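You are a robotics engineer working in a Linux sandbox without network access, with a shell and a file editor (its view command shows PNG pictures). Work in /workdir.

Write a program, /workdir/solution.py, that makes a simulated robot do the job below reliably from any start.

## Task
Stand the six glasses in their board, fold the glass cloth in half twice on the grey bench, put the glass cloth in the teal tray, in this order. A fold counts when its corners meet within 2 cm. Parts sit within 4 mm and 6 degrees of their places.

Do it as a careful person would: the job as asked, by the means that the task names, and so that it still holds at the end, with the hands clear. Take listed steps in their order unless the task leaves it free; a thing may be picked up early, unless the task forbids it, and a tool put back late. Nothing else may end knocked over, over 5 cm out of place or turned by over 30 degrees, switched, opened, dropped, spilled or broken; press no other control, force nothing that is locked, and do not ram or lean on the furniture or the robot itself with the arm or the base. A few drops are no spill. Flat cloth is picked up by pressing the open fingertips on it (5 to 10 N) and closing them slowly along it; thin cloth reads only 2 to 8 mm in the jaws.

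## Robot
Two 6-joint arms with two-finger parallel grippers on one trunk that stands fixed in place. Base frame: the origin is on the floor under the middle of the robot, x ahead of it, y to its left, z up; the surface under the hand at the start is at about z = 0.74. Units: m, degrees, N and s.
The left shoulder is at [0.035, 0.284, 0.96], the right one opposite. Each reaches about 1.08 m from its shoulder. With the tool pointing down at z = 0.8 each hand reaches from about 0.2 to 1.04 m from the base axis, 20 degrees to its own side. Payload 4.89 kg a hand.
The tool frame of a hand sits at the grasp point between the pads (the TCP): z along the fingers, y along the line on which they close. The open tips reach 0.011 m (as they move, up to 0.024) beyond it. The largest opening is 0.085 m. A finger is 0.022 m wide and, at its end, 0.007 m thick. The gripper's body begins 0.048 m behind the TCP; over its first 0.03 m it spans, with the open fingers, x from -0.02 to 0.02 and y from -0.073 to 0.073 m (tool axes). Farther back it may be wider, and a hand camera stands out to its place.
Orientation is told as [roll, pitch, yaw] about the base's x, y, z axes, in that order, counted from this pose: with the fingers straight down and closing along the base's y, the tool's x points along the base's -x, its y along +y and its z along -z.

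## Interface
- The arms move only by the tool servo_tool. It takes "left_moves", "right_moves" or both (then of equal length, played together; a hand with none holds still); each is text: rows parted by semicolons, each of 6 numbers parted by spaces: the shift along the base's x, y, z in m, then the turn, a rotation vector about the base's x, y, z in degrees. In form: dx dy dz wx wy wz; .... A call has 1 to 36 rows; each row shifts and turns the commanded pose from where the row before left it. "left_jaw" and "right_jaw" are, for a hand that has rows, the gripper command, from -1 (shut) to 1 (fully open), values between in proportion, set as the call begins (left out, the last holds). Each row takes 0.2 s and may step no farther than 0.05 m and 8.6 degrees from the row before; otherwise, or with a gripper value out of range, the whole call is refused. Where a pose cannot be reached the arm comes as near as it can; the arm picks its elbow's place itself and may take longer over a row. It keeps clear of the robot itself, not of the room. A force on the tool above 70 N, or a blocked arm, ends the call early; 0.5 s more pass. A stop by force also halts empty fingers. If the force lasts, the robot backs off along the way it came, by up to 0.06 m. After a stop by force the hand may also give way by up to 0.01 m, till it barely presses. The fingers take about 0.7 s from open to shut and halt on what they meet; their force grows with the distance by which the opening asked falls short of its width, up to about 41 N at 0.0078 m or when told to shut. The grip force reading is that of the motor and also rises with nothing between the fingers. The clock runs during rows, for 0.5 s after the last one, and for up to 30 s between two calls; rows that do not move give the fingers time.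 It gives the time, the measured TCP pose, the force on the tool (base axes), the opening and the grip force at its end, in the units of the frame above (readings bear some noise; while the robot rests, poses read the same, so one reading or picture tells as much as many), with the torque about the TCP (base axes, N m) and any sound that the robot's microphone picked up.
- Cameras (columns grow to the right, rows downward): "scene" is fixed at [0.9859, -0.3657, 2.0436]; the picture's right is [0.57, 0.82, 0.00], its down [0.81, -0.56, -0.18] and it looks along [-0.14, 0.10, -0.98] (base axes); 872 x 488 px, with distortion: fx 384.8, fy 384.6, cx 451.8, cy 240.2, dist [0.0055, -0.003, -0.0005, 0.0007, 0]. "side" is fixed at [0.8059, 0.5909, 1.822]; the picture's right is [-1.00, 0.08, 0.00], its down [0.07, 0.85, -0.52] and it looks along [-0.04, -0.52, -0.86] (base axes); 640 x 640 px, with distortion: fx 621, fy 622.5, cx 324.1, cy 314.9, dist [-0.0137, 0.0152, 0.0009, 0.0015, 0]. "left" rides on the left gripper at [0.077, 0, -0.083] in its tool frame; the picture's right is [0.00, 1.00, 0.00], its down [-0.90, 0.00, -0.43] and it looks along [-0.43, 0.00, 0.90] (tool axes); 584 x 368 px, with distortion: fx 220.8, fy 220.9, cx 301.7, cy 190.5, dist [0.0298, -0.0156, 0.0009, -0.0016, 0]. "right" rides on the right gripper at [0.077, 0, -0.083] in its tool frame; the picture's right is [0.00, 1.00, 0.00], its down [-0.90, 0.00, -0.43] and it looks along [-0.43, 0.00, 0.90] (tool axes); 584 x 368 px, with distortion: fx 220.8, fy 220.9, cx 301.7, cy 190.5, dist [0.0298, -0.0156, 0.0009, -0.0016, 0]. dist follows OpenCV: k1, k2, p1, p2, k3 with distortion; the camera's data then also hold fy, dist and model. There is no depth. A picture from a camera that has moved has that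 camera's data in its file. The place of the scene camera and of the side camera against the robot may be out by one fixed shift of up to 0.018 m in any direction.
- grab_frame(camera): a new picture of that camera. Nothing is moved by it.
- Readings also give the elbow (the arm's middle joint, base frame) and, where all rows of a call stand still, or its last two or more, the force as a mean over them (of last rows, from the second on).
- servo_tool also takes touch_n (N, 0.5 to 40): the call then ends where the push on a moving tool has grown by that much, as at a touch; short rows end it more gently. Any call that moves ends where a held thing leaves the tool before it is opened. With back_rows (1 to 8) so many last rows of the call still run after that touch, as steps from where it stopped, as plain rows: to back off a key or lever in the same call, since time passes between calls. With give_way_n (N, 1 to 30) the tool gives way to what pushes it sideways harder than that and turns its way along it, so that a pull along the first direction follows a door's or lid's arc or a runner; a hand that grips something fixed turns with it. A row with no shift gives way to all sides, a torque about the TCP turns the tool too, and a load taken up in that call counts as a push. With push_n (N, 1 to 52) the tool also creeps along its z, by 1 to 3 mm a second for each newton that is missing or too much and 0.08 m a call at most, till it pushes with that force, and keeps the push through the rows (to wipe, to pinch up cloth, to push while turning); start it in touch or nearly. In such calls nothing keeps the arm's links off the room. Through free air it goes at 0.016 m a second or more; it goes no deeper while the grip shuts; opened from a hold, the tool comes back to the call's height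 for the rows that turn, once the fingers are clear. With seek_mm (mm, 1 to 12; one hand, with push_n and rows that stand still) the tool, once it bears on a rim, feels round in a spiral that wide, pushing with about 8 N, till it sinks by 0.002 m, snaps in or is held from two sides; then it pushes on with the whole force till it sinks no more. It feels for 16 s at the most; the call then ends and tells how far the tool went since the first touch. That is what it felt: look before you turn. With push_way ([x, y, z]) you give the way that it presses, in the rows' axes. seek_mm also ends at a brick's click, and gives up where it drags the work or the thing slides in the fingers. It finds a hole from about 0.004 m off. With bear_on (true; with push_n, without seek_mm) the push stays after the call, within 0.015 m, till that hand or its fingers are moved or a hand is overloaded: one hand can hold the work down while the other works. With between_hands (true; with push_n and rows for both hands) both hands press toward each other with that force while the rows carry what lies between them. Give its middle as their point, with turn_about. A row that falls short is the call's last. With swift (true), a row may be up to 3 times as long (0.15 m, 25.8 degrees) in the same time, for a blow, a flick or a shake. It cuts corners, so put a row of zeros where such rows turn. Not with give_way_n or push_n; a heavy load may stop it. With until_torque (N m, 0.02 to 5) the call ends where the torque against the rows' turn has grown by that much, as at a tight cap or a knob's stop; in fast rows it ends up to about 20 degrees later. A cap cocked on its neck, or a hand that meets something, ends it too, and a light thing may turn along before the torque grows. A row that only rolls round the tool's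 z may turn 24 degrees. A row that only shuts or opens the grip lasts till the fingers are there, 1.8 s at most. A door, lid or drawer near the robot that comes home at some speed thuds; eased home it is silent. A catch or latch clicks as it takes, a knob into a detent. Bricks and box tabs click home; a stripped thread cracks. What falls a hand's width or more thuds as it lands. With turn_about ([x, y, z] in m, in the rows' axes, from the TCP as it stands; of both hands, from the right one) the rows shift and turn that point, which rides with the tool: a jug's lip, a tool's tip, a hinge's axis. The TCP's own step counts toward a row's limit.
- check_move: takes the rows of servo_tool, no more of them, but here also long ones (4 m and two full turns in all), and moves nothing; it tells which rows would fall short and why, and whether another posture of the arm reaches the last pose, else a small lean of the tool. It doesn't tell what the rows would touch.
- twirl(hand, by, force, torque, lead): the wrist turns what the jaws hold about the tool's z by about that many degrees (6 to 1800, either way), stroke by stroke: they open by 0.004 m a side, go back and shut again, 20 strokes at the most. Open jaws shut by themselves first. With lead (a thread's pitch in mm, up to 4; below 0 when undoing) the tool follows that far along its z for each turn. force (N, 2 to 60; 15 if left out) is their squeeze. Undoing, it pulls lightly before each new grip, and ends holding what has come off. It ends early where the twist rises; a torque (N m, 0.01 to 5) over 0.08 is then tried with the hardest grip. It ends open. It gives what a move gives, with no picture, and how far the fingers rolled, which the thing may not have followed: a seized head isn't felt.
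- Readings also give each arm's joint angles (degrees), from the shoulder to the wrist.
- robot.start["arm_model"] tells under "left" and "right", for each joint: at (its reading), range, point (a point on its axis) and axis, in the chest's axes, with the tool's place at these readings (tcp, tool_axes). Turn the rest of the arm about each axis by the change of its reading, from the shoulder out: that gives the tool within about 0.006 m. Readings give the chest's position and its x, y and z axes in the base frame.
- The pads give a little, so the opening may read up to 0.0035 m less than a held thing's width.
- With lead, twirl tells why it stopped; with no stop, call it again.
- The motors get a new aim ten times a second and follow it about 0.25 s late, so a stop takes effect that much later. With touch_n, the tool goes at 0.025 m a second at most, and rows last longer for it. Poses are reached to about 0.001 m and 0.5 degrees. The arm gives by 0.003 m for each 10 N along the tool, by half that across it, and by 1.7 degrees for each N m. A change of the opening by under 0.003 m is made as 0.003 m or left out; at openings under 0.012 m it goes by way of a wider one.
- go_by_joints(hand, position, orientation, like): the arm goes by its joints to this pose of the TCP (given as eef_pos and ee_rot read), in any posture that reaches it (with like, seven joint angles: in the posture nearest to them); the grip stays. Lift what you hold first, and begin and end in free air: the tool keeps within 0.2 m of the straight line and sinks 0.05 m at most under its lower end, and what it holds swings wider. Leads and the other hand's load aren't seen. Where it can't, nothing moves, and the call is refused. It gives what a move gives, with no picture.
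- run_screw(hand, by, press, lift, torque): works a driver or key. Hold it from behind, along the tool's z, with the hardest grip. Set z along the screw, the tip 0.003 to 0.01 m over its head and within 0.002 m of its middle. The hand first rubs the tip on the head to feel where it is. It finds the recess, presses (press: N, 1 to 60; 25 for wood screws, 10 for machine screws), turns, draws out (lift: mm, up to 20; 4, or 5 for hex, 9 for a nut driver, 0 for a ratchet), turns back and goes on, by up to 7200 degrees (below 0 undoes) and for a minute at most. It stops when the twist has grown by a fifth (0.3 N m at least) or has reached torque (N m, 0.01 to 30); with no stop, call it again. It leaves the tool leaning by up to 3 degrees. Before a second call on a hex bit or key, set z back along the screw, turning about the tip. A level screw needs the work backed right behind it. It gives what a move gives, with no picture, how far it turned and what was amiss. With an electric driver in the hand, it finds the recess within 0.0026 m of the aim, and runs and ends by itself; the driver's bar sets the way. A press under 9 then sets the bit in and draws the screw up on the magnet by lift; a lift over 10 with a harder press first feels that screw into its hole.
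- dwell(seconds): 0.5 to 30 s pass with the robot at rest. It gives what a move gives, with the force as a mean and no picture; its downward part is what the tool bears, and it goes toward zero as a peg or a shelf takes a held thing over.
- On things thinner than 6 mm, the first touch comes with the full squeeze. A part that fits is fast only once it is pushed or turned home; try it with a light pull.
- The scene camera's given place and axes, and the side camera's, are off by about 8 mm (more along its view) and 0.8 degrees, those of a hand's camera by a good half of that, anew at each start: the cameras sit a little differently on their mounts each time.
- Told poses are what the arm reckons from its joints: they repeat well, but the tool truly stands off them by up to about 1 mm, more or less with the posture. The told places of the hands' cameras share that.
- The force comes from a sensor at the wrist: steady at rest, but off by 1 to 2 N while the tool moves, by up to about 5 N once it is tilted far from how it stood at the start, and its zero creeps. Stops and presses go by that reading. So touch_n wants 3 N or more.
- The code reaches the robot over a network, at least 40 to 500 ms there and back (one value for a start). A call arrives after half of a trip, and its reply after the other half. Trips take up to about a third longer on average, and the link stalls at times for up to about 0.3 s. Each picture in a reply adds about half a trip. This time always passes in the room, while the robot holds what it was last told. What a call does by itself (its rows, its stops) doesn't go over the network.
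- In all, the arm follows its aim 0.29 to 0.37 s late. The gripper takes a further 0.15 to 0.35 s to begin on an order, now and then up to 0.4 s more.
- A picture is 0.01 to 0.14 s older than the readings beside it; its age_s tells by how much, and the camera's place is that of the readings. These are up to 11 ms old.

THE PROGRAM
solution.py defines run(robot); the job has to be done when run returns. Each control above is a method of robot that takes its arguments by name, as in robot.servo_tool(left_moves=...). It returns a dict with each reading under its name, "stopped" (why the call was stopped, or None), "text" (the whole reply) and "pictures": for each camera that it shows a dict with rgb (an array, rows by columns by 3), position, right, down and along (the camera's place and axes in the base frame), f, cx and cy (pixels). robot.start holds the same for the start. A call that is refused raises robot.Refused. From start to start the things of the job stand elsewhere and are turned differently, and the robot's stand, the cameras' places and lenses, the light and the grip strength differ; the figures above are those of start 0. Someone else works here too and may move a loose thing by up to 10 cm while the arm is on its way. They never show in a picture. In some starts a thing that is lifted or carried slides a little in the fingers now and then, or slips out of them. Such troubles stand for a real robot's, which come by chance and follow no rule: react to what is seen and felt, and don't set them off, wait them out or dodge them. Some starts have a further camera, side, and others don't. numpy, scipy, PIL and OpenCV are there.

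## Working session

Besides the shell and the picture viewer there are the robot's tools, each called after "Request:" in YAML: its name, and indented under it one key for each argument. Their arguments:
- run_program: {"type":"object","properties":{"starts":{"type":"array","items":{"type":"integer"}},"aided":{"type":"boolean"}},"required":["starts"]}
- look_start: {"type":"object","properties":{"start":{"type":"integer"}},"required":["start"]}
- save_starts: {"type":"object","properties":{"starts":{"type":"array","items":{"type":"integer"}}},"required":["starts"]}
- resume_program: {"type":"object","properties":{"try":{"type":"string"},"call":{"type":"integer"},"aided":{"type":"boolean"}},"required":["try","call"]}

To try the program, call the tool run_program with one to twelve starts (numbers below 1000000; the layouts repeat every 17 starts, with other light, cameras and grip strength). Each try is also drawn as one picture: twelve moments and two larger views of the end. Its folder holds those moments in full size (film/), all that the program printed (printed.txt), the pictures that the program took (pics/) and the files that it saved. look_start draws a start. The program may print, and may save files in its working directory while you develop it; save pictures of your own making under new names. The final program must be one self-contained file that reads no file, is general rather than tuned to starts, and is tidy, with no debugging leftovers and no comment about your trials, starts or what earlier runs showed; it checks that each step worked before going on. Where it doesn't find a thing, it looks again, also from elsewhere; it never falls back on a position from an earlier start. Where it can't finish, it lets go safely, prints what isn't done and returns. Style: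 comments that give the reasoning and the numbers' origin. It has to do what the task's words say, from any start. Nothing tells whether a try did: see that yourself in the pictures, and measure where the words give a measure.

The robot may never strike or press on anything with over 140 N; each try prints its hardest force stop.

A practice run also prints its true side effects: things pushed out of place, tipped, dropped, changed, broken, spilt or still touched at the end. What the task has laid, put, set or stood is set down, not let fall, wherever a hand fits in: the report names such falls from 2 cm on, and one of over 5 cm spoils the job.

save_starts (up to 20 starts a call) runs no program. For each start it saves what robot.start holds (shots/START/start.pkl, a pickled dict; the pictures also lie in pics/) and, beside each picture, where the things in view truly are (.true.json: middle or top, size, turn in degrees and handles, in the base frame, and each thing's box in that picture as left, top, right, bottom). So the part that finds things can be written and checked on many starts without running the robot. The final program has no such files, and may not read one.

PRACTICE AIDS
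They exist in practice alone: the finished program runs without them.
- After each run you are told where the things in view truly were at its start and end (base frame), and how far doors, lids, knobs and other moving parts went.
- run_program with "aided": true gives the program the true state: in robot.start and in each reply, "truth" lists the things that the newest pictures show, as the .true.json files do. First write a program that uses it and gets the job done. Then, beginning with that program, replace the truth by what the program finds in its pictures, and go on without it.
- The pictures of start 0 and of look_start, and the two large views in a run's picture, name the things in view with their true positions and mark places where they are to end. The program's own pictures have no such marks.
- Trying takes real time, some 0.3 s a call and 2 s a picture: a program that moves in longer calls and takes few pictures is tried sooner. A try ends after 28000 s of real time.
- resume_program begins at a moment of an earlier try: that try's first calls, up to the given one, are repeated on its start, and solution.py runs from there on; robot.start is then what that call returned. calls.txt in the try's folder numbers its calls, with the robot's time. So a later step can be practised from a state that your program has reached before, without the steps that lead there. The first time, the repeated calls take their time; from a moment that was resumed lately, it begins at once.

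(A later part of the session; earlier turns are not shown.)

```bash
cd /workdir; cat src/40_glasses.py; cat dev/x.py dev/aid.py dev/quiet.py dev/lib.py dev/ed.py dev/build.sh
```

```text
# ---------------------------------------------------------------- the glasses

GRASP_OPENING = 0.066       # 10 mm to spare on each side of a rim
RELEASE_OPENING = 0.052     # frees a glass and still fits between its neighbours in the board
SEAT = TOP + BOARD[2] - HOLE_DEPTH
# A glass travels round the other glasses instead of over them, so that a slip is a short fall. This
# height still passes over the board if the glass has slid down to the ends of the pads.
CARRY = TOP + 0.046
LYING = 90 - math.degrees(math.atan2(RIM_RADIUS - FOOT_RADIUS, GLASS_HEIGHT))     # the lean of a fallen glass


def hand_points(opening):
    """The hand as points in the tool's axes: the fingers, the body and the camera."""
    boxes = finger_boxes(opening) + [((-0.02, 0.02), (-0.073, 0.073), (-0.078, -0.048)),
                                     ((-0.04, 0.04), (-0.06, 0.06), (-0.13, -0.078)),
                                     ((0.052, 0.102), (-0.025, 0.025), (-0.11, -0.063))]
    points = []
    for box in boxes:
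        step = 0.006 if box[2][1] > 0 else 0.014
        points += itertools.product(*[np.linspace(a, b, math.ceil((b - a) / step) + 1) for a, b in box])
    return np.array(points)


def clearance(p, points, obstacles):
    """Least distance between the hand at a pose and things the size of a glass (x, y, height)."""
    obstacles = np.reshape(obstacles, (-1, 3))
    obstacles = obstacles[np.linalg.norm(obstacles[:, :2] - p[:2], axis=1) < 0.2]
    world = p[:3] + points @ axes(p).T
    aside = np.linalg.norm(world[:, None, :2] - obstacles[:, :2], axis=2) - RIM_RADIUS
    return float(np.maximum(aside, world[:, None, 2] - obstacles[:, 2]).min(initial=1.0))


def holding(xy, foot, yaw, pitch):
    """The pose that holds an upright glass: its rim 4 mm behind the TCP leaves 26 mm of pad below the rim.

    The hand may be pitched about the line on which the jaws close; above zero the camera is uppermost.
    It then holds the rim nearer the tips, which keeps the fingers' links above the neighbouring glasses.
    """
    rim = (0.0, 0.0, -0.004 + 0.012 * abs(math.sin(math.radians(pitch))))
    return placed(at(xy, foot + GLASS_HEIGHT), rim, yaw, -pitch * heading(yaw))


class Glasses:
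    """Stands the glasses in the board with the left hand, on whose side they are."""

    hand = "left"

    def __init__(self, arms, eyes, bench):
        self.arms, self.eyes, self.bench = arms, eyes, bench
        self.linkage = arms.linkage[self.hand]
        self.loose, self.strays, self.filled, self.heap = [], [], set(), None
        self.misses, self.drawn = [], 0.0

    def stand_all(self):
        """Works on while all goes as planned; after any surprise, and at the end, it looks at everything anew."""
        for round_ in range(16):
            self.take_stock(round_)
            if len(self.filled) == 6:
                return
            if self.draw_board_near():
                continue
            plan = self.plan()
            if plan is None and self.strays:
                self.right_glass(self.strays[round_ % len(self.strays)])
            while plan is not None and self.stand_one(*plan):
                plan = self.plan()
        raise Trouble("only %d of the six glasses stand in the board" % len(self.filled))

    def take_stock(self, round_):
        """Finds the board, the glasses in it, those on the bench, and those that are neither (strays)."""
        bench, grid = self.bench, self.bench.grid
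        for aside in np.roll((0.28, 0.18, 0.38), -round_):
            views = bench.overview([self.hand], aside)
            if bench.find_board(views):
                break
        else:
            raise Trouble("the board was not found")
        above = [self.eyes.look_at(self.hand, at(bench.board, SEAT + 0.03), 0.25)]
        bench.board = fit_board(above, bench.board)[0]
        self.heap = largest_patch(bench.cloth_map(views, grid, TOP + 0.015)[0] > 0.5)

        # Seen through a glass, the wood keeps about half of its tint.
        on_board = grid.depth(grid.fill(rectangle(bench.board, BOARD)))
        tint = grid.mosaic(above, wooden, TOP + BOARD[2])[0]
        covered = ndimage.gaussian_filter(1.0 * (tint < 0.75 * np.percentile(tint[on_board > 0], 90)) * (on_board > 0), 2)
        self.filled, self.loose, self.strays = set(), [], []
        for k, hole in enumerate(holes_of(bench.board)):
            xy, share = fit_rim(above, hole, SEAT)
            print("  hole %d %.2f %.2f %.1f" % (k, grid.read(covered, hole), share, 1000 * norm(xy - hole)), end="")  # DEV
            if grid.read(covered, hole) > 0.4 and share > 0.35 and norm(xy - hole) < 0.005:
                self.filled.add(k)
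                covered[np.linalg.norm(grid.xy - hole, axis=2) < 0.036] = 0.0
        found = [(*fit_rim(views, spot, span=0.024), spot) for spot in bench.glass_spots(views)]
        for xy, share, spot in sorted(found, key=lambda f: -f[1]):
            print("  spot", xy, "%.2f" % share, end="")  # DEV
            known = [holes_of(bench.board)[k] for k in self.filled] + self.loose + self.strays
            if len(known) < 6 and all(norm(xy - other) > 0.04 for other in known):
                standing = share > 0.55 and grid.read(on_board, xy) < -FOOT_RADIUS and not self.doubted(xy)
                (self.loose if standing else self.strays).append(xy if standing else spot)
        if len(self.filled) + len(self.loose) + len(self.strays) < 6 and covered.max() > 0.6:
            self.strays.append(grid.peak(covered))
        print("\n  stock", self.filled, len(self.loose), self.strays)  # DEV

    def doubted(self, xy):
        """True where a close look has twice failed to find a standing glass."""
        return sum(norm(xy - place) < 0.03 for place in self.misses) >= 2

    def empty_holes(self):
        """The numbers of the empty holes, the far and the middle ones first: there the hand is least free."""
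        holes = holes_of(self.bench.board)
        return sorted(set(range(6)) - self.filled,
                      key=lambda k: 0.3 * norm(holes[k] - self.bench.board[:2]) - norm(holes[k] - self.linkage.base[:2]))

    def obstacles(self, but=None):
        """The glasses, and the cloth as discs of their size, each as x, y and height."""
        holes, grid = holes_of(self.bench.board), self.bench.grid
        cloth = grid.xy[::4, ::4][grid.depth(self.heap)[::4, ::4] > RIM_RADIUS]
        return np.vstack([at(cloth, TOP + 0.05)] + [at(holes[k], SEAT + GLASS_HEIGHT) for k in self.filled]
                         + [at(xy, TOP + GLASS_HEIGHT) for xy in self.loose + self.strays if xy is not but])

    def yaws(self, xy, foot, pitch, obstacles, opening):
        """The yaws at which the hand reaches a glass here and clears its neighbours, with the clearance."""
        points, found = hand_points(opening), []
        for yaw in np.arange(-200.0, 185.0, 5.0):
            p = holding(xy, foot, yaw, pitch)
            if self.linkage.reaches(p) and self.linkage.reaches(raised(p, 0.06)):
                found.append((yaw, clearance(p, points, obstacles)))
        return [(yaw, room) for yaw, room in found if room > 0.002]

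    def route(self, start, goal, obstacles):
        """A smooth way for a carried glass: clear of the others, over the bench, little of it over the board."""
        grid = self.bench.grid
        pulls = np.array([r * heading(a) for r in (0.05, 0.13, 0.25) for a in range(0, 360, 24)])
        t = np.linspace(0.0, 1.0, 41)[:, None]
        ways = ((1 - t) ** 3 * start + 3 * t * (1 - t) ** 2 * (start + pulls)[:, None, None]
                + 3 * t ** 2 * (1 - t) * (goal + pulls)[None, :, None] + t ** 3 * goal).reshape(-1, len(t), 2)
        apart = np.linalg.norm(grid.xy[:, :, None] - obstacles[:, :2], axis=3).min(2, initial=1.0)
        # Two rims touch at 0.046 m; the fingertips pass above them.
        cost = (1 + 60 * np.clip(0.085 - apart, 0, 1) + 4 * grid.fill(rectangle(self.bench.board, BOARD))
                + 150 * np.clip(0.05 - grid.depth(self.bench.top()), 0, 1))
        lengths = np.linalg.norm(np.diff(ways, axis=1), axis=2)
        total = np.sum(lengths * grid.read(cost, ways[:, 1:], 99.0), axis=1)
        ends = min(0.054, grid.read(apart, start) - 0.003)
        total[grid.read(apart, ways).min(1) < ends] = np.inf
        return ways[np.argmin(total)] if np.isfinite(total.min()) else None

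    def plan(self):
        """The next glass, its hole, the hand's pitch, and the poses that carry it there; or None."""
        holes = holes_of(self.bench.board)
        for k in self.empty_holes():
            for glass in sorted(self.loose, key=lambda xy: norm(xy - holes[k])):
                obstacles = self.obstacles(but=glass)
                way = self.route(glass, holes[k], obstacles)
                if way is None:
                    continue
                along = np.r_[0.0, np.cumsum(np.linalg.norm(np.diff(way, axis=0), axis=1))]
                for pitch in (0, -8, -16, 16, 24, 32, 40, 46, 50):
                    puts = self.yaws(holes[k], SEAT, pitch, obstacles, RELEASE_OPENING)
                    takes = self.yaws(glass, TOP, pitch, obstacles, GRASP_OPENING) if puts else []
                    # Little turning is good, but a millimetre of room is worth 15 degrees of it.
                    pairs = sorted((abs(put - take) + 0.3 * abs(take - self.arms.aim[self.hand][5])
                                    - 15000 * (min(room, 0.01) + min(more_room, 0.012)), take, put)
                                   for put, room in puts for take, more_room in takes)
                    for _, take, put in pairs[:30]:
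                        poses = [holding(xy, CARRY, take + (put - take) * s, pitch)
                                 for xy, s in zip(way, along / along[-1])]
                        if all(self.linkage.reaches(p, 0.006) for p in poses):
                            return glass, k, pitch, np.array(poses)
        return None

    def stand_one(self, glass, k, pitch, way):
        """Takes one glass to its hole; False after any surprise."""
        arms, hand = self.arms, self.hand
        print("plan", glass, k, pitch, way[0, 5], way[-1, 5])  # DEV
        xy = self.aim_at(glass, way[0, 5], pitch)
        if xy is None:
            self.misses.append(glass)
            return False
        if not self.take(holding(xy, TOP, way[0, 5], pitch)):
            return False
        way[:, :2] += np.linspace(1.0, 0.0, len(way))[:, None] * (xy - glass)
        if arms.go({hand: way}, speed=0.14, ramp=2, wait=1) or not self.holds():
            self.put_down()
            return False
        if not self.insert(k, way[-1, 5], pitch):
            if self.holds():
                arms.go({hand: way[::-1]}, speed=0.14, ramp=2)
            self.put_down()
            return False
        self.loose = [other for other in self.loose if other is not glass]
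        self.filled.add(k)
        return True

    def aim_at(self, glass, yaw, pitch):
        """Comes down over a glass, looking, till two looks agree on where it stands; None if it is not there."""
        xy = glass
        self.arms.travel({self.hand: raised(holding(xy, TOP, yaw, pitch), 0.06)}, {self.hand: GRASP_OPENING})
        for look in range(4):
            seen, share = fit_rim([self.eyes.look(self.hand)], xy, span=0.008)
            print("  rim", 1000 * (seen - xy), "%.2f" % share)  # DEV
            if share < 0.35 or norm(seen - glass) > 0.01:
                break
            if look and norm(seen - xy) < 0.0015:
                return seen
            xy = seen
            # The fingertips stay a centimetre above the rim.
            self.arms.go({self.hand: raised(holding(xy, TOP, yaw, pitch), 0.034)}, speed=0.1, wait=1)
        return None

    def take(self, grasp, opening=GRASP_OPENING):
        """Lowers the open fingers round a glass and grips it."""
        if not self.arms.go({self.hand: grasp}, ramp=0, touch_n=5):
            self.arms.grip({self.hand: 0.032}, wait=3)      # 8 mm short of the width gives the full grip
            if self.holds():
                return True
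        self.leave(opening)
        return False

    def holds(self):
        return 0.036 < self.arms.width(self.hand) < 0.049

    def put_down(self):
        """Lowers what the hand still holds till it touches, and leaves it."""
        if self.holds():
            self.arms.go({self.hand: raised(self.arms.aim[self.hand], -0.12)}, ramp=0, touch_n=4)
        self.leave(RELEASE_OPENING + 0.006 if self.holds() else None)

    def leave(self, opening):
        if opening:
            self.arms.grip({self.hand: opening}, wait=2)
        self.arms.go({self.hand: raised(self.arms.aim[self.hand], 0.06)}, speed=0.12, wait=1)
        self.arms.resync([self.hand])

    def insert(self, k, yaw, pitch):
        """Looks at the board once more and lowers the glass till it touches; lets go if that is the hole's floor."""
        arms, hand = self.arms, self.hand
        place, share = fit_board([self.eyes.look(hand)], self.bench.board, (12, 6, 3))
        hole = holes_of(place)[k]
        print("  board", 1000 * (hole - holes_of(self.bench.board)[k]), "%.2f" % share)  # DEV
        if share < 0.4:
            return False
        # Only a corner of the board is in view here, so a small difference is trusted by half.
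        known = holes_of(self.bench.board)[k]
        hole = (hole + known) / 2 if norm(hole - known) < 0.002 else hole
        seated = holding(hole, SEAT, yaw, pitch)
        arms.go({hand: raised(seated, CARRY - SEAT)}, speed=0.05)
        touched = arms.go({hand: raised(seated, -0.006)}, ramp=0, touch_n=4)
        print("  seat %.1f" % (1000 * (arms.aim[hand][2] - seated[2])), bool(touched))  # DEV
        # A glass that stops high has met the board's top or has slid in the fingers: it is taken anew.
        if not self.holds() or arms.aim[hand][2] > seated[2] + HOLE_DEPTH / 2:
            arms.go({hand: raised(seated, CARRY - SEAT)}, speed=0.05)
            return False
        self.leave(RELEASE_OPENING)
        return True

    def find_fallen(self, spot):
        """The middle of a stray glass and the way its mouth leans, from three views; None if none is there."""
        target = at(spot, TOP + 0.03)
        views = [self.eyes.look_at(self.hand, target, 0.2, None, slant) for slant in ((0, 0), (8, 22), (8, -22))]
        on_board = self.bench.grid.read(self.bench.grid.fill(rectangle(self.bench.board, BOARD)), spot) > 0
        # The height of its middle and its lean: upright or lying, on the bench or the board, or askew in a hole.
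        ways = [(0.03, 0.0), (0.02, LYING)] + on_board * [(0.05, 0.0), (0.04, LYING), (0.038, 45.0)]
        seeds = []
        for height, tilt in ways:
            for angle in range(0, 360 if tilt else 1, 15):
                middle, lean = at(spot, TOP + height), tilt * heading(angle)
                score, shift = best_shift(views, glass_vertices(middle, lean), glassy, 0.032)
                seeds.append((score, np.r_[middle + shift, lean]))
        fits = [fit_outline(views, lambda p: glass_vertices(p[:3], p[3:]), seed, (0.01, 0.01, 0.002, 6.0, 6.0),
                            glassy, 0.03, (6, 4, 3)) for _, seed in sorted(seeds, key=lambda s: -s[0])[:8]]
        numbers, share = max(fits, key=lambda f: f[1])
        print("  fallen", numbers, [round(f[1], 2) for f in fits])  # DEV
        return (numbers[:3], numbers[3:]) if share > 0.35 else None

    def right_glass(self, spot):
        """Takes a stray glass across its axis, turns it upright in the air and sets it on a free place."""
        arms, hand, grid = self.arms, self.hand, self.bench.grid
        found = self.find_fallen(spot)
        self.misses = [place for place in self.misses if norm(place - spot) > 0.05]
        if found is None:
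            return
        middle, lean = found
        tilt, obstacles, points = norm(lean), self.obstacles(but=spot), hand_points(GRASP_OPENING)
        grip = middle + swing(-lean).apply([0.0, 0.0, 0.014])
        on_board = grid.depth(grid.fill(rectangle(self.bench.board, BOARD)))
        options = []
        # With the camera on the side of the mouth (sense 1) more pitch raises the mouth; else less does.
        for sense, pitch, askew in itertools.product((1, -1), (-32, -24, -12, 0, 12, 30, 50), (0, -10, 10)):
            yaw = nearest_turn(bearing(-sense * lean) + askew, bearing(self.linkage.outward(grip)))
            grasp = placed(grip, (0, 0, 0.009), yaw, -pitch * heading(yaw))
            world = grasp[:3] + points @ axes(grasp).T
            floor = TOP + BOARD[2] * (grid.read(on_board, world) > -0.004)
            if (self.linkage.reaches(grasp) and self.linkage.reaches(raised(grasp, 0.07))
                    and clearance(grasp, points, obstacles) > 0.002 and np.min(world[:, 2] - floor) > 0.004):
                end = float(np.clip(pitch + sense * tilt, -28, 50))
                left_over = tilt - abs(end - pitch)
                # A glass that leans by less than 15 degrees settles on its foot. One that cannot be turned
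                # so far from here is only carried to where there is room for another go.
                options.append((min(left_over, 15) + 0.1 * abs(pitch) + 0.2 * abs(askew), grasp,
                                end if left_over < 15 else pitch))
        if not options:
            print("  no grasp")  # DEV
            return
        _, grasp, end = min(options, key=lambda o: o[0])
        room = np.minimum(np.linalg.norm(grid.xy[:, :, None] - obstacles[:, :2], axis=3).min(2, initial=1.0),
                          np.minimum(grid.depth(self.bench.top()) + 0.03, 0.02 - on_board))
        handy = np.linalg.norm(grid.xy - self.linkage.base[:2], axis=2) < 0.78
        free = grid.peak((np.minimum(room, 0.13) - 0.15 * np.linalg.norm(grid.xy - grip[:2], axis=2)) - 1.0 * ~handy)
        ends = [placed(at(free, TOP + 0.11), (0, 0, 0.009), yaw, -end * heading(yaw)) for yaw in range(-160, 161, 20)]
        ends = [p for p in ends if self.linkage.reaches(p) and self.linkage.reaches(raised(p, -0.07))]
        print("  grasp", grasp, end, free, len(ends))  # DEV
        if not ends:
            return
        last = max(ends, key=lambda p: min(clearance(raised(p, -0.07), points, obstacles), 0.02) - 1e-5 * abs(p[5] - grasp[5]))
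        arms.travel({hand: raised(grasp, 0.05)}, {hand: GRASP_OPENING})
        if self.take(grasp):
            # The pitch changes evenly in the hand's own axes, so that the jaws' line stays level.
            first = -grasp[3:5] @ heading(grasp[5])
            way = [placed(at(grip, last[2]) + s * at(free - grip[:2], 0.0), (0, 0, 0.009), yaw,
                          -(first + s * (end - first)) * heading(yaw))
                   for s in np.linspace(0, 1, 12) for yaw in [grasp[5] + s * (last[5] - grasp[5])]]
            arms.go({hand: way}, speed=0.12, ramp=2)
            self.put_down()

    def draw_board_near(self):
        """If a hole is out of reach, draws the board nearer by a hole, as little as will do; True if it did."""
        arms, hand, board = self.arms, self.hand, self.bench.board
        holes = [holes_of(board)[k] for k in self.empty_holes()]
        farthest = max(holes, key=lambda h: norm(h - self.linkage.base[:2]))
        handle = min(holes, key=lambda h: unit(h - board[:2]) @ self.linkage.outward(board))
        way = unit(handle - board[:2])
        for pull in np.arange(0.0, 0.046 - self.drawn, 0.005):
            if self.yaws(farthest + pull * way, SEAT, 50, [], RELEASE_OPENING):
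                break
        else:
            raise Trouble("the far holes of the board are out of reach")
        if pull == 0:
            return False
        pull += 0.004
        # The shut fingertips (22 mm by 16) go 7 mm into the hole (39 mm), and have 8 mm of play to its wall.
        yaw = nearest_turn(bearing(way) + 90, 0.0, 180.0)
        inside = self.linkage.eased(at(handle, TOP + BOARD[2] + 0.03), (0, 0, tip_reach(0)), yaw)
        arms.travel({hand: inside}, {hand: 0.0})
        if not arms.go({hand: raised(inside, -0.035)}, ramp=0, touch_n=5):
            arms.go({hand: shifted(arms.aim[hand], (pull + 0.008) * way)}, speed=0.03)
            arms.go({hand: shifted(arms.aim[hand], -0.008 * way)}, speed=0.03)
            self.drawn += pull
        self.leave(None)
        return True

_ins=Glasses.insert
def _insert(self,k,yaw,pitch):
    r=self.arms.robot; r.grab_frame(camera='scene'); p=self.arms.measured('left')
    g=min(r.things('tasting glass'),key=lambda t:norm(t['centre']-p[:3])); e=np.array(g['centre'])-(p[:3]-0.004*axes(p)[:,2]-[0,0,0.03])
    print('  INHAND',(1000*e).round(1),g['tilt'])
    return _ins(self,k,yaw,pitch)
Glasses.insert=_insert
def run(robot):
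    robot=Spy(robot); A=Arms(robot); E=Eyes(A); B=Bench(A,E); B.survey(); print(B.edge,B.left,robot.T['linen tray'],robot.t)
    try: Glasses(A,E,B).stand_all()
    except Trouble as e: print('TROUBLE',e)
    print('done',robot.n,robot.t)

import time, json, pickle
np.set_printoptions(precision=4,suppress=True,linewidth=200)
class Spy:
    """dev only: passes calls on, keeps the truth, logs"""
    def __init__(s,r):
        s.r=r; s.start=r.start; s.Refused=r.Refused; s.T={}; s.last=[]; s.note(r.start); s.t0=time.time(); s.n=0; s.t=r.start.get('t') or 0
    def note(s,o):
        if o.get('truth'):
            s.last=o['truth']
            for t in o['truth']: s.T[t['name']]=t
    def __getattr__(s,n):
        f=getattr(s.r,n)
        def g(**k):
            o=f(**k); s.note(o); s.n+=1; s.t=o.get('t') or s.t
            if o.get('stopped') and 'as much as was asked' not in o['stopped']: print('   [%d t=%.1f]'%(s.n,s.t),'STOP',o['stopped'][:90])
            snd=[l[:140] for l in o.get('text','').split('\n') if 'sound' in l or 'heard' in l or 'short' in l or 'could not' in l]
            if snd: print('   [%d]'%s.n,snd)
            return o
        return g
    def things(s,name): return [t for t in s.last if t['name']==name]
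_look=Eyes.look
def _logged(self,hand):
    v=_look(self,hand); r=self.arms.robot
    with open('looks.jsonl','a') as f: f.write(json.dumps(dict(n=r.n,t=r.t,hand=hand,tool=v.tool.tolist(),opening=v.opening,mount=list(self.mount[hand]),grey=self.grey[hand].tolist(),truth=r.last))+'\n')
    return v
Eyes.look=_logged

_print=print
def print(*a,**k):
    with open('log.txt','a') as f: _print(*a,**k,file=f)
    if a and str(a[0]).startswith(('done','TROUBLE','!')): _print(*a,**k)
import glob,json,pickle,os,sys
_src=''.join(open(f).read() for f in sorted(glob.glob('/workdir/src/[0-8]*.py')))
open('/tmp/allsrc.py','w').write(_src); exec(compile(_src,'/tmp/allsrc.py','exec'))
np.set_printoptions(precision=4,suppress=True,linewidth=160)
def loadpic(f):
    p=json.load(open(f[:-4]+'.json')); p['rgb']=cv2.imread(f)[...,::-1].copy(); return p
def looks(run,mount=True,only=None):
    """views of a run, as the program saw them"""
    d=glob.glob('/workdir/runs/'+run)[0]; out=[]
    F={h:[f for f in sorted(glob.glob(d+'/pics/*_%s.png'%h),key=lambda x:int(os.path.basename(x).split('_')[0])) if '/000_' not in f] for h in HANDS}
    J=[json.loads(l) for l in open(d+'/looks.jsonl')]
    for h in HANDS:
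        mine=[j for j in J if j['hand']==h]
        for j,f in zip(mine,F[h][len(F[h])-len(mine):]): j['file']=f
    for j in J:
        if only is not None and j['n'] not in only: continue
        f=j['file']
        v=View(j['hand'],loadpic(f),np.array(j['tool']),j['opening'])
        if mount: v.set_mount(np.array(j['mount']))
        v.develop(np.array(j['grey'],np.float32)); v.j=j; v.file=f; v.n=j['n']; out.append(v)
    return out
def truth(s):
    T={}; G=[]
    for c in ('scene','side','left','right'):
        for t in json.load(open(f'/workdir/shots/{s%17}/pics/000_{c}.true.json'))['things']:
            if t['name']=='tasting glass':
                if t['centre'] not in G: G.append(t['centre'])
            else: T[t['name']]=t
    T['glasses']=np.array(G); return T
def save(f,img): cv2.imwrite('/workdir/pics/'+f,np.clip(img,0,255).astype(np.uint8)[...,::-1] if img.ndim==3 else np.clip(img,0,255).astype(np.uint8))
def tile(ims,cols):
    ims=[np.dstack([i]*3) if i.ndim==2 else i for i in ims]
    H=max(i.shape[0] for i in ims); W=max(i.shape[1] for i in ims); rows=(len(ims)+cols-1)//cols
    M=np.zeros((rows*H,cols*W,3),np.float32)
    for k,i in enumerate(ims): M[k//cols*H:k//cols*H+i.shape[0],k%cols*W:k%cols*W+i.shape[1]]=i
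    return M
def sub(f,a,b):
    f='/workdir/'+f; s=open(f).read(); assert s.count(a)==1,(f,s.count(a),a); open(f,'w').write(s.replace(a,b))
def between(f,a,b,new):
    f='/workdir/'+f; s=open(f).read(); i=s.index(a); j=s.index(b,i) if b else len(s); open(f,'w').write(s[:i]+new+s[j:])
#!/bin/bash
# build.sh extra.py : solution.py = library parts + extra
cd /workdir; cat src/[0-8]*.py "$@" > solution.py; python3 -m py_compile solution.py
```

```bash
cd /workdir; cat dev/cl.py; ls runs | tail -20; ls runs/039_start12 runs/039_start12/pics | head -60
```

```text
def tip(w): return float(np.interp(w,[0,0.02,0.043,0.066,0.085],[0.0240,0.0236,0.0217,0.017,0.011]))
def corners(robot,cam='side',tag=''):
    robot.grab_frame(camera=cam); c=robot.T['glass cloth']; C=np.array(c['own_corners'])
    print(tag,'[%d] t=%.0f real=%.0f'%(robot.n,robot.t,time.time()-robot.t0),C.tolist(),'open',c['lies_open'],'top',c['top_z'],{k:v for k,v in c.items() if k not in('name','centre','corners','own_corners','lies_open','top_z','box')} or '',flush=True); return C
def near_yaw(y,ref=0,period=180): return ref+wrap(y-ref,period)
def arm_yaw(A,h,xy,direction):
    return near_yaw(bearing(direction),bearing(np.array(xy[:2])-A.linkage[h].base[:2])+8*SIDE[h],360)
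def pinch_pose(A,h,xy,yaw,w,z=TOP):
    for pt in (0,-5,5,-10,10,-15,15,-20,20,-25,25,-30,30):
        p=pose(xy,z+0.005+0.011*abs(math.sin(math.radians(pt))),yaw,pt); p[:3]-=tip(w)*axes(p)[:,2]
        if A.linkage[h].reaches(p) and A.linkage[h].reaches(raised(p,0.05)): break
    return p
def pinch(A,spots,w=0.035,push=8,z=TOP):
    """spots: hand->(xy,yaw)"""
    P={h:pinch_pose(A,h,s[0],s[1],w,z) for h,s in spots.items()}
    A.go({h:[A.linkage[h].eased(pose(A.aim[h],max(A.aim[h][2],0.84),A.aim[h][5])),raised(p,0.07),raised(p,0.02),raised(p,-0.002)] for h,p in P.items()},opening={h:w for h in P})
    for k in range(3):
        A.go({h:A.aim[h] for h in P},wait=4,push_n=push)
        if min(A.force(h)[2] for h in P)>0.7*push: break
    A.grip({h:0 for h in P},wait=1,push_n=push); print('  shut',[(h,'%.4f %.1f %.4f'%(A.measured(h)[2],A.force(h)[2],A.width(h))) for h in P],A.reading['t'])
def halve(robot,A,spots,depth,O,u,w=0.035,slide=0.03,push=8,z=TOP,z0=TOP,tag='',turn=0):
    pinch(A,spots,w,push,z0); corners(robot,list(spots)[0],tag+' pinched')
    mid=np.mean([s[0] for s in spots.values()],0); n=across(heading(bearing(u)-turn))
    offs={h:(s[0]-mid)@n for h,s in spots.items()}
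    W=lay_way(A,offs,{h:s[1]+turn for h,s in spots.items()},O,u,depth,0.005,slide,z)
    A.go({h:raised(A.aim[h],depth+0.015) for h in spots},speed=0.15,ramp=3,wait=1); corners(robot,tag=tag+' up'); robot.grab_frame(camera='scene'); print([A.width(h) for h in spots])
    if z>TOP: A.go({h:raised(A.aim[h],0.04) for h in spots})
    A.go({h:[raised(w[0],0.03*(z>TOP)),w[0]] for h,w in W.items()},speed=0.12,ramp=4,wait=2)
    A.go({h:w[1:] for h,w in W.items()},speed=0.1,ramp=2); corners(robot,tag=tag+' laid')
    let_go(A,list(spots),u,0.024); A.resync(); return corners(robot,tag=tag+' free')
class Room:
    def __init__(s,T):
        s.g=g=Grid([0.2,-0.9],[1.35,0.8],0.005)
        b=T['grey bench']; bench=g.fill(rectangle(b['top'],heading(b['yaw']),b['size'])); s.edge=b['top'][0]-0.34
        t=T['linen tray']; tray=g.fill(rectangle(t['top'],heading(t['yaw']+90),(0.30,0.23)))
        d=T['tasting board']; board=g.fill(rectangle(d['centre'],heading(d['yaw']),d['size']))
        sd=lambda f:(ndimage.distance_transform_edt(f)-ndimage.distance_transform_edt(~f))*g.cell
        s.bench,s.tray,s.board=sd(bench),sd(~tray),sd(~board)
        s.free=np.minimum(np.minimum(s.bench,s.tray),s.board-0.02); s.loose=np.minimum(np.minimum(s.bench,s.tray+0.12),s.board-0.02)
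    def plan(s,bearings,flat,loose,hands,prefer=0):
        X=np.stack(np.meshgrid(np.arange(0.48,1.0,0.01),np.arange(-0.35,0.45,0.01)),-1).reshape(-1,2); best=[]
        for b in bearings:
            u=heading(b); F=np.array([u,across(u)])
            m1=s.g.read(s.free,X[:,None]+flat@F,-1).min(1); m2=s.g.read(s.loose,X[:,None]+loose@F,-1).min(1); m=np.minimum(m1,m2)
            c=sum(np.maximum(0,np.linalg.norm(X+np.array(st)@F-[0.06,0.42*SIDE[h]],axis=1)-lim) for h,st,lim in hands)
            sc=np.minimum(m,0.03)+0.1*np.minimum(m,0.08)-c-0.0001*abs(wrap(b-prefer))-0.005*abs(X[:,1]); k=sc.argmax(); best.append((sc[k],X[k],u,m1[k],m2[k],c[k]))
        r=max(best,key=lambda b:b[0]); print('  plan',r[1],round(bearing(r[2])),'margins %.3f %.3f reach %.3f'%r[3:]); return r[1],r[2]
def patch(s0,s1,t0,t1): return box_points((s0,s1),(t0,t1),(0,0),0.03)[::2,:2]
def by_tip(A,h,xy,z,yaw):
    p=A.linkage[h].eased(pose(xy,z+0.024,yaw)); p[:3]=at(xy,z)-0.024*axes(p)[:,2]; return p
def lay_way(A,offs,yaws,O,u,L,h_end,slide,z=TOP):
    t=np.linspace(0,1,16)**2; x=t*(L-h_end+0.012); c=slide*(1.35*(1-np.exp(-x/0.022))-0.35*t-1); pts=list(zip(x-0.012+c,L+0.012-x))
    return {h:[by_tip(A,h,O+offs[h]*across(u)+d*u,z+hh,yaws[h]) for d,hh in pts] for h in offs}
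def stretch(A,lim,f=1.5):
    u=unit(A.aim['left'][:3]-A.aim['right'][:3]); u6=np.r_[u,0,0,0]; A.go({h:A.aim[h] for h in HANDS},wait=3); f0=(A.force('right')-A.force('left'))@u/2; log=[]
    span=lambda:norm(sum(SIDE[h]*(A.aim[h][:3]+0.024*axes(A.aim[h])[:,2]) for h in HANDS)); d=span()
    while d<lim:
        A.go({'left':A.aim['left']+0.004*u6,'right':A.aim['right']-0.004*u6},wait=2,ramp=0)
        t=(A.force('right')-A.force('left'))@u/2-f0; d=span(); log.append('%.3f:%.1f'%(d,t))
        if t>f: break
    print('  stretch',log); return d-max(t,0)*0.002
def handlook(robot,A,h,target,yaw,dist=0.25):
    A.go({h:A.linkage[h].eased(look_pose(target,dist,yaw))},opening={h:OPEN}); robot.grab_frame(camera=h)
def up_to(A,W,z,speed=0.2):
    A.go({h:[raised(A.aim[h],0.08),A.linkage[h].eased(pose((A.aim[h]+w[0])/2,z,(A.aim[h][5]+w[0][5])/2)),w[0]] for h,w in W.items()},speed=speed,ramp=5,wait=2)
def let_go(A,hands,u,w=0.03):
    A.grip({h:w for h in hands},wait=2)
    A.go({h:[A.aim[h]+np.r_[0.025*u,0.008,0,0,0],A.aim[h]+np.r_[0.04*u,0.09,0,0,0]] for h in hands},speed=0.12)
def to_flaps(robot,A,room):
    C=corners(robot,'scene','heap'); m=np.array(robot.T['glass cloth']['centre'])
    u=unit((m-C[3])[:2]); y=near_yaw(bearing(u))
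    pinch(A,{'right':(C[3,:2]+0.02*u,y)})
    O,u=room.plan(range(-130,-60,10),patch(-0.03,0.12,-0.07,0.07),patch(-0.16,0.30,-0.08,0.08),[('left',(0,0),0.8),('right',(-0.12,0),0.88),('right',(0.45,0),0.85)],-90)
    W=lay_way(A,{'right':0},{'right':90},O,u,0.50,0.2,0.12); up_to(A,W,1.25); corners(robot,tag='hang')
    A.go({h:w[1:] for h,w in W.items()},speed=0.15,ramp=3); C=corners(robot,tag='tail')
    u=unit(A.aim['right'][:2]-C[1,:2]); y=near_yaw(bearing(u),-50)
    handlook(robot,A,'left',C[1],y); pinch(A,{'left':(C[1,:2]+0.02*u,y)})
    O,u=room.plan(range(150,215,10),patch(-0.02,0.08,-0.12,0.12),np.vstack([patch(-0.06,0.1,-0.13,0.13),patch(0.2,0.28,-0.25,0.25)]),[(h,(s,-SIDE[h]*t),l) for h in HANDS for s,t,l in((-0.06,0.24,0.9),(0,-0.09,0.9))],180)
    n=-across(u); yw={'left':bearing(-n),'right':bearing(n)}
    W=lay_way(A,{h:-SIDE[h]*0.23 for h in HANDS},yw,O,u,0.24,0.02,0.04); up_to(A,W,1.03); corners(robot,tag='diag')
    A.go({h:w[1:] for h,w in W.items()},speed=0.13,ramp=3); C=corners(robot,tag='flaps'); return u
def to_flat(robot,A,room,u,keep,k,width,depth):
    free=OTHER[keep]
    let_go(A,[free],unit(A.aim[free][:2]-A.aim[keep][:2])); C=corners(robot,tag='freed'); assert C[:,2].min()>0.735
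    y=near_yaw(bearing(u),0); handlook(robot,A,free,C[k],y); A.resync([free])
    b=unit(unit(C[1,:2]-C[k,:2])+unit(C[3,:2]-C[k,:2])); pinch(A,{free:(C[k,:2]+0.02*b,near_yaw(bearing(b),-45*SIDE[free]))})
    O,u=room.plan(range(135,230,5),patch(0,depth-0.02,-width/2,width/2),patch(-0.05,depth,-width/2,width/2),[(h,(-0.05,-SIDE[h]*width/2),0.92) for h in HANDS],180)
    n=-across(u); yw={'left':bearing(-n)+45,'right':bearing(n)-45}
    W=lay_way(A,{h:-SIDE[h]*(width/2-0.035) for h in HANDS},yw,O,u,depth-0.015,0.005,0.05); up_to(A,W,TOP+depth)
    d=stretch(A,width+0.01); corners(robot,tag='edge')
    W=lay_way(A,{h:-SIDE[h]*(d/2-0.004) for h in HANDS},yw,O,u,depth-0.015,0.005,0.05)
    A.go({h:w[1:] for h,w in W.items()},speed=0.13,ramp=3); C=corners(robot,tag='laid')
    let_go(A,HANDS,u); A.go({h:pose((0.45,0.33*SIDE[h]),1.0,-40*SIDE[h]) for h in HANDS}); corners(robot,tag='flat')
    robot.grab_frame(camera='left'); robot.grab_frame(camera='right'); robot.grab_frame(camera='scene')
def brief(robot,tag,cam='side'):
    robot.grab_frame(camera=cam); c=robot.T['glass cloth']; C=np.array(c['own_corners']); D=np.round((C-C.mean(0))*1000).astype(int)
    print('%-10s [%d] x%s y%s z%s max %.0f top %.3f'%(tag,robot.n,D[:,0],D[:,1],D[:,2],1000*max(norm(C[i]-C[j]) for i in range(4) for j in range(i)),c['top_z']),C.mean(0).round(3),flush=True); return C
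def rolled(p,u,a):
    t=p[:3]+0.024*axes(p)[:,2]; q=leaned(p,-u,a); q[:3]=t-0.024*axes(q)[:,2]; return q
def turn_over(robot,A,h,S,E,yaw,w=0.03,margin=0.007,roll=35):
    """S, E: points on the two end edges"""
    u=unit(E-S); g=S+(margin+w/2)*u; pinch(A,{h:(g,yaw)},w); brief(robot,'pinched',h)
    e=E-(margin+w)*u; W=[]
    for t in np.linspace(0,1,13)[1:]:
        W.append(rolled(by_tip(A,h,g+(e-g)*(0.5-0.5*math.cos(math.pi*t)+t)/2,TOP+0.010*t+0.11*math.sin(math.pi*t),yaw),u,roll*t))
    A.go({h:W[:6]},speed=0.13,ramp=2); brief(robot,'mid'); A.go({h:W[6:]},speed=0.1,ramp=2); brief(robot,'over',h)
    p=A.aim[h].copy(); A.go({h:raised(p,0.006)},opening={h:0.022},wait=3); brief(robot,'open',h)
    A.go({h:[p+np.r_[0.05*u,0.004,0,0,0],p+np.r_[0.08*u,0.05,0,0,0]]},speed=0.08); A.resync([h]); return brief(robot,'swept')
def tip_pose(xy,z,yaw,pitch,w=0.0):
    p=pose(xy,z,yaw,pitch); p[:3]-=tip(w)*axes(p)[:,2]; return p
def pinch2(A,spots,w=0.035,push=8,z=TOP):
    """spots: hand->(xy,yaw,pitch)"""
    P={h:tip_pose(s[0],z+0.005+0.011*abs(math.sin(math.radians(s[2]))),s[1],s[2],w) for h,s in spots.items()}
    back=lambda p,d:p-np.r_[d*axes(p)[:,2],0,0,0]
    A.go({h:[back(p,0.15),back(p,0.03),raised(p,-0.002)] for h,p in P.items()},opening={h:w for h in P})
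    print('  at',[(h,(A.measured(h)-P[h]).round(3).tolist()) for h in P])
    for k in range(3):
        A.go({h:A.aim[h] for h in P},wait=4,push_n=push,push_way=[0,0,-1])
        if min(A.force(h)[2] for h in P)>0.7*push: break
    A.grip({h:0 for h in P},wait=1,push_n=push,push_way=[0,0,-1]); print('  shut',[(h,'%.4f %.1f %.4f'%(A.measured(h)[2],A.force(h)[2],A.width(h))) for h in P],A.reading['t'])
def lay_pts(L,h_end,slide):
    t=np.linspace(0,1,16)**2; x=t*(L-h_end+0.012); c=slide*(1.35*(1-np.exp(-x/0.022))-0.35*t-1); return list(zip(x-0.012+c,L+0.012-x))
def glide(L,h_end,s1=6,p1=0.016,s2=2,p2=0.035,clear=0.010,s3=0.85):
    """(d,z): d=0 where the hand is at first touch"""
    pen=np.array([-clear,p1,p2,L-h_end]); d=np.array([-clear*s1,p1*s1,p1*s1+(p2-p1)*s2,p1*s1+(p2-p1)*s2+(L-h_end-p2)*s3]); return list(zip(d,L-pen))
def lay_rolled(robot,A,h,O,u,y,a,L,tag,sp=0.12,release=True,**kw):
    W=[rolled(by_tip(A,h,O+d*u,TOP+z,y),u,a) for d,z in glide(L,0.005+0.009*a/45,**kw)]
    assert all(A.linkage[h].reaches(p) for p in W)
    A.go({h:W[0]},speed=0.12,ramp=3,wait=3); brief(robot,tag+' up')
    A.go({h:W[1:]},speed=sp,ramp=1); brief(robot,tag)
    if release:
        p=A.aim[h].copy(); z=axes(p)[:,2]; A.go({h:raised(p,0.004)},opening={h:0.016},wait=3)
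        A.go({h:[p-np.r_[0.04*z,0,0,0],p-np.r_[0.09*z,0,0,0]]},speed=0.1); A.resync([h]); return brief(robot,'free')
def halve2(robot,A,S,L,O,u,tag,roll=0,**kw):
    """S: hand->(xy,yaw,pitch)"""
    pinch2(A,S); corners(robot,'side',tag+' pinched')
    assert min(A.width(h) for h in HANDS)>0.001
    A.go({h:raised(A.aim[h],L+0.02) for h in HANDS},speed=0.15,ramp=3,wait=1)
    mid=np.mean([s[0] for s in S.values()],0); n=across(u); offs={h:np.sign((S[h][0]-mid)@n)*(norm(S[h][0]-mid)+0.001) for h in S}
    Y={h:near_yaw(bearing(n),S[h][1]) for h in S}
    W={h:[rolled(tip_pose(O+offs[h]*n+d*u,TOP+0.003+z,Y[h],S[h][2]),u,roll) for d,z in glide(L,0.005+0.009*roll/45,**kw)] for h in HANDS}
    print('reach',[[A.linkage[h].reaches(p) for p in W[h]] for h in HANDS])
    A.go({h:w[0] for h,w in W.items()},speed=0.12,ramp=4,wait=2); corners(robot,'side',tag+' ready')
    A.go({h:w[1:] for h,w in W.items()},speed=0.12,ramp=1)
    let_go(A,HANDS,u,0.024); A.resync(); return corners(robot,'side',tag+' free')
def to_tray(robot,A,spot,lead,inset=0.04,w=0.035,roll=0):
    """lead: direction from the packet's body to the pinched end; spot"""
    h='right'; t=robot.T['linen tray']; c=np.array(t['top'][:2]); u=heading(near_yaw(t['yaw']+90,0)); y=near_yaw(bearing(lead)+90,0)
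    pinch(A,{h:(spot,y)},w,z=TOP+0.004); brief(robot,'pinched',h); L=0.222-inset-w/2
    A.go({h:[A.aim[h]+np.r_[-0.06*lead,0.10,0,0,0],A.aim[h]+np.r_[-0.10*lead,L+0.06,0,0,0]]},speed=0.15,ramp=3,wait=1); C=brief(robot,'up')
    if np.ptp(C[:,2])>0.06: return
    y2=y+wrap(bearing(u)-bearing(lead)); side=(spot-robot.mid)@across(lead)
    pts=glide(L,0.008,s1=2.5,s2=1.3); O=c+(0.11-inset-w/2-pts[-1][0])*u+side*across(u)
    W=[rolled(by_tip(A,h,O+d*u,TOP+0.004+z+0.008*roll/45,y2),u,-roll*(k==3)) for k,(d,z) in enumerate(pts)]
    if roll: W.insert(3,rolled(by_tip(A,h,O+(pts[-1][0]-0.05)*u,TOP+0.07,y2),u,-roll))
    A.go({h:[raised(W[0],0.04),W[0]]},speed=0.15,ramp=4,wait=2); brief(robot,'ready')
    A.go({h:W[1:]},speed=0.1,ramp=1); brief(robot,'laid')
    A.go({h:[rolled(raised(A.aim[h],0.002),u,roll)]}); brief(robot,'upright')
    A.grip({h:w+0.01},wait=3); A.go({h:raised(A.aim[h],0.08)},speed=0.08); A.resync([h]); brief(robot,'free')
    A.go({h:look_pose(at(c,0.745),0.25,near_yaw(bearing(u),0),row=-0.2)},opening={h:OPEN}); robot.grab_frame(camera=h)
030_start0
031_start0
032_start0
033_start0
034_start0
035_start0
036_start0
037_start0
038_start1
038_start1001
038_start13
038_start16
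038_start5
038_start8
039_start1
039_start10
039_start12
039_start15
039_start4
039_start8
runs/039_start12:
calls.txt
film
film.png
log.txt
looks.jsonl
pics
printed.txt
solution.py

runs/039_start12/pics:
000_left.json
000_left.png
000_right.json
000_right.png
000_scene.json
000_scene.png
000_side.json
000_side.png
002_left.json
002_left.png
003_right.json
003_right.png
005_left.json
005_left.png
006_right.json
006_right.png
011_right.json
011_right.png
013_right.json
013_right.png
016_right.json
016_right.png
018_right.json
018_right.png
022_left.json
022_left.png
025_left.json
025_left.png
027_left.json
027_left.png
030_left.json
030_left.png
032_left.json
032_left.png
035_left.json
035_left.png
037_left.json
037_left.png
040_left.json
040_left.png
042_left.json
042_left.png
044_left.json
044_left.png
050_scene.json
050_scene.png
051_left.json
051_left.png
058_left.json
```

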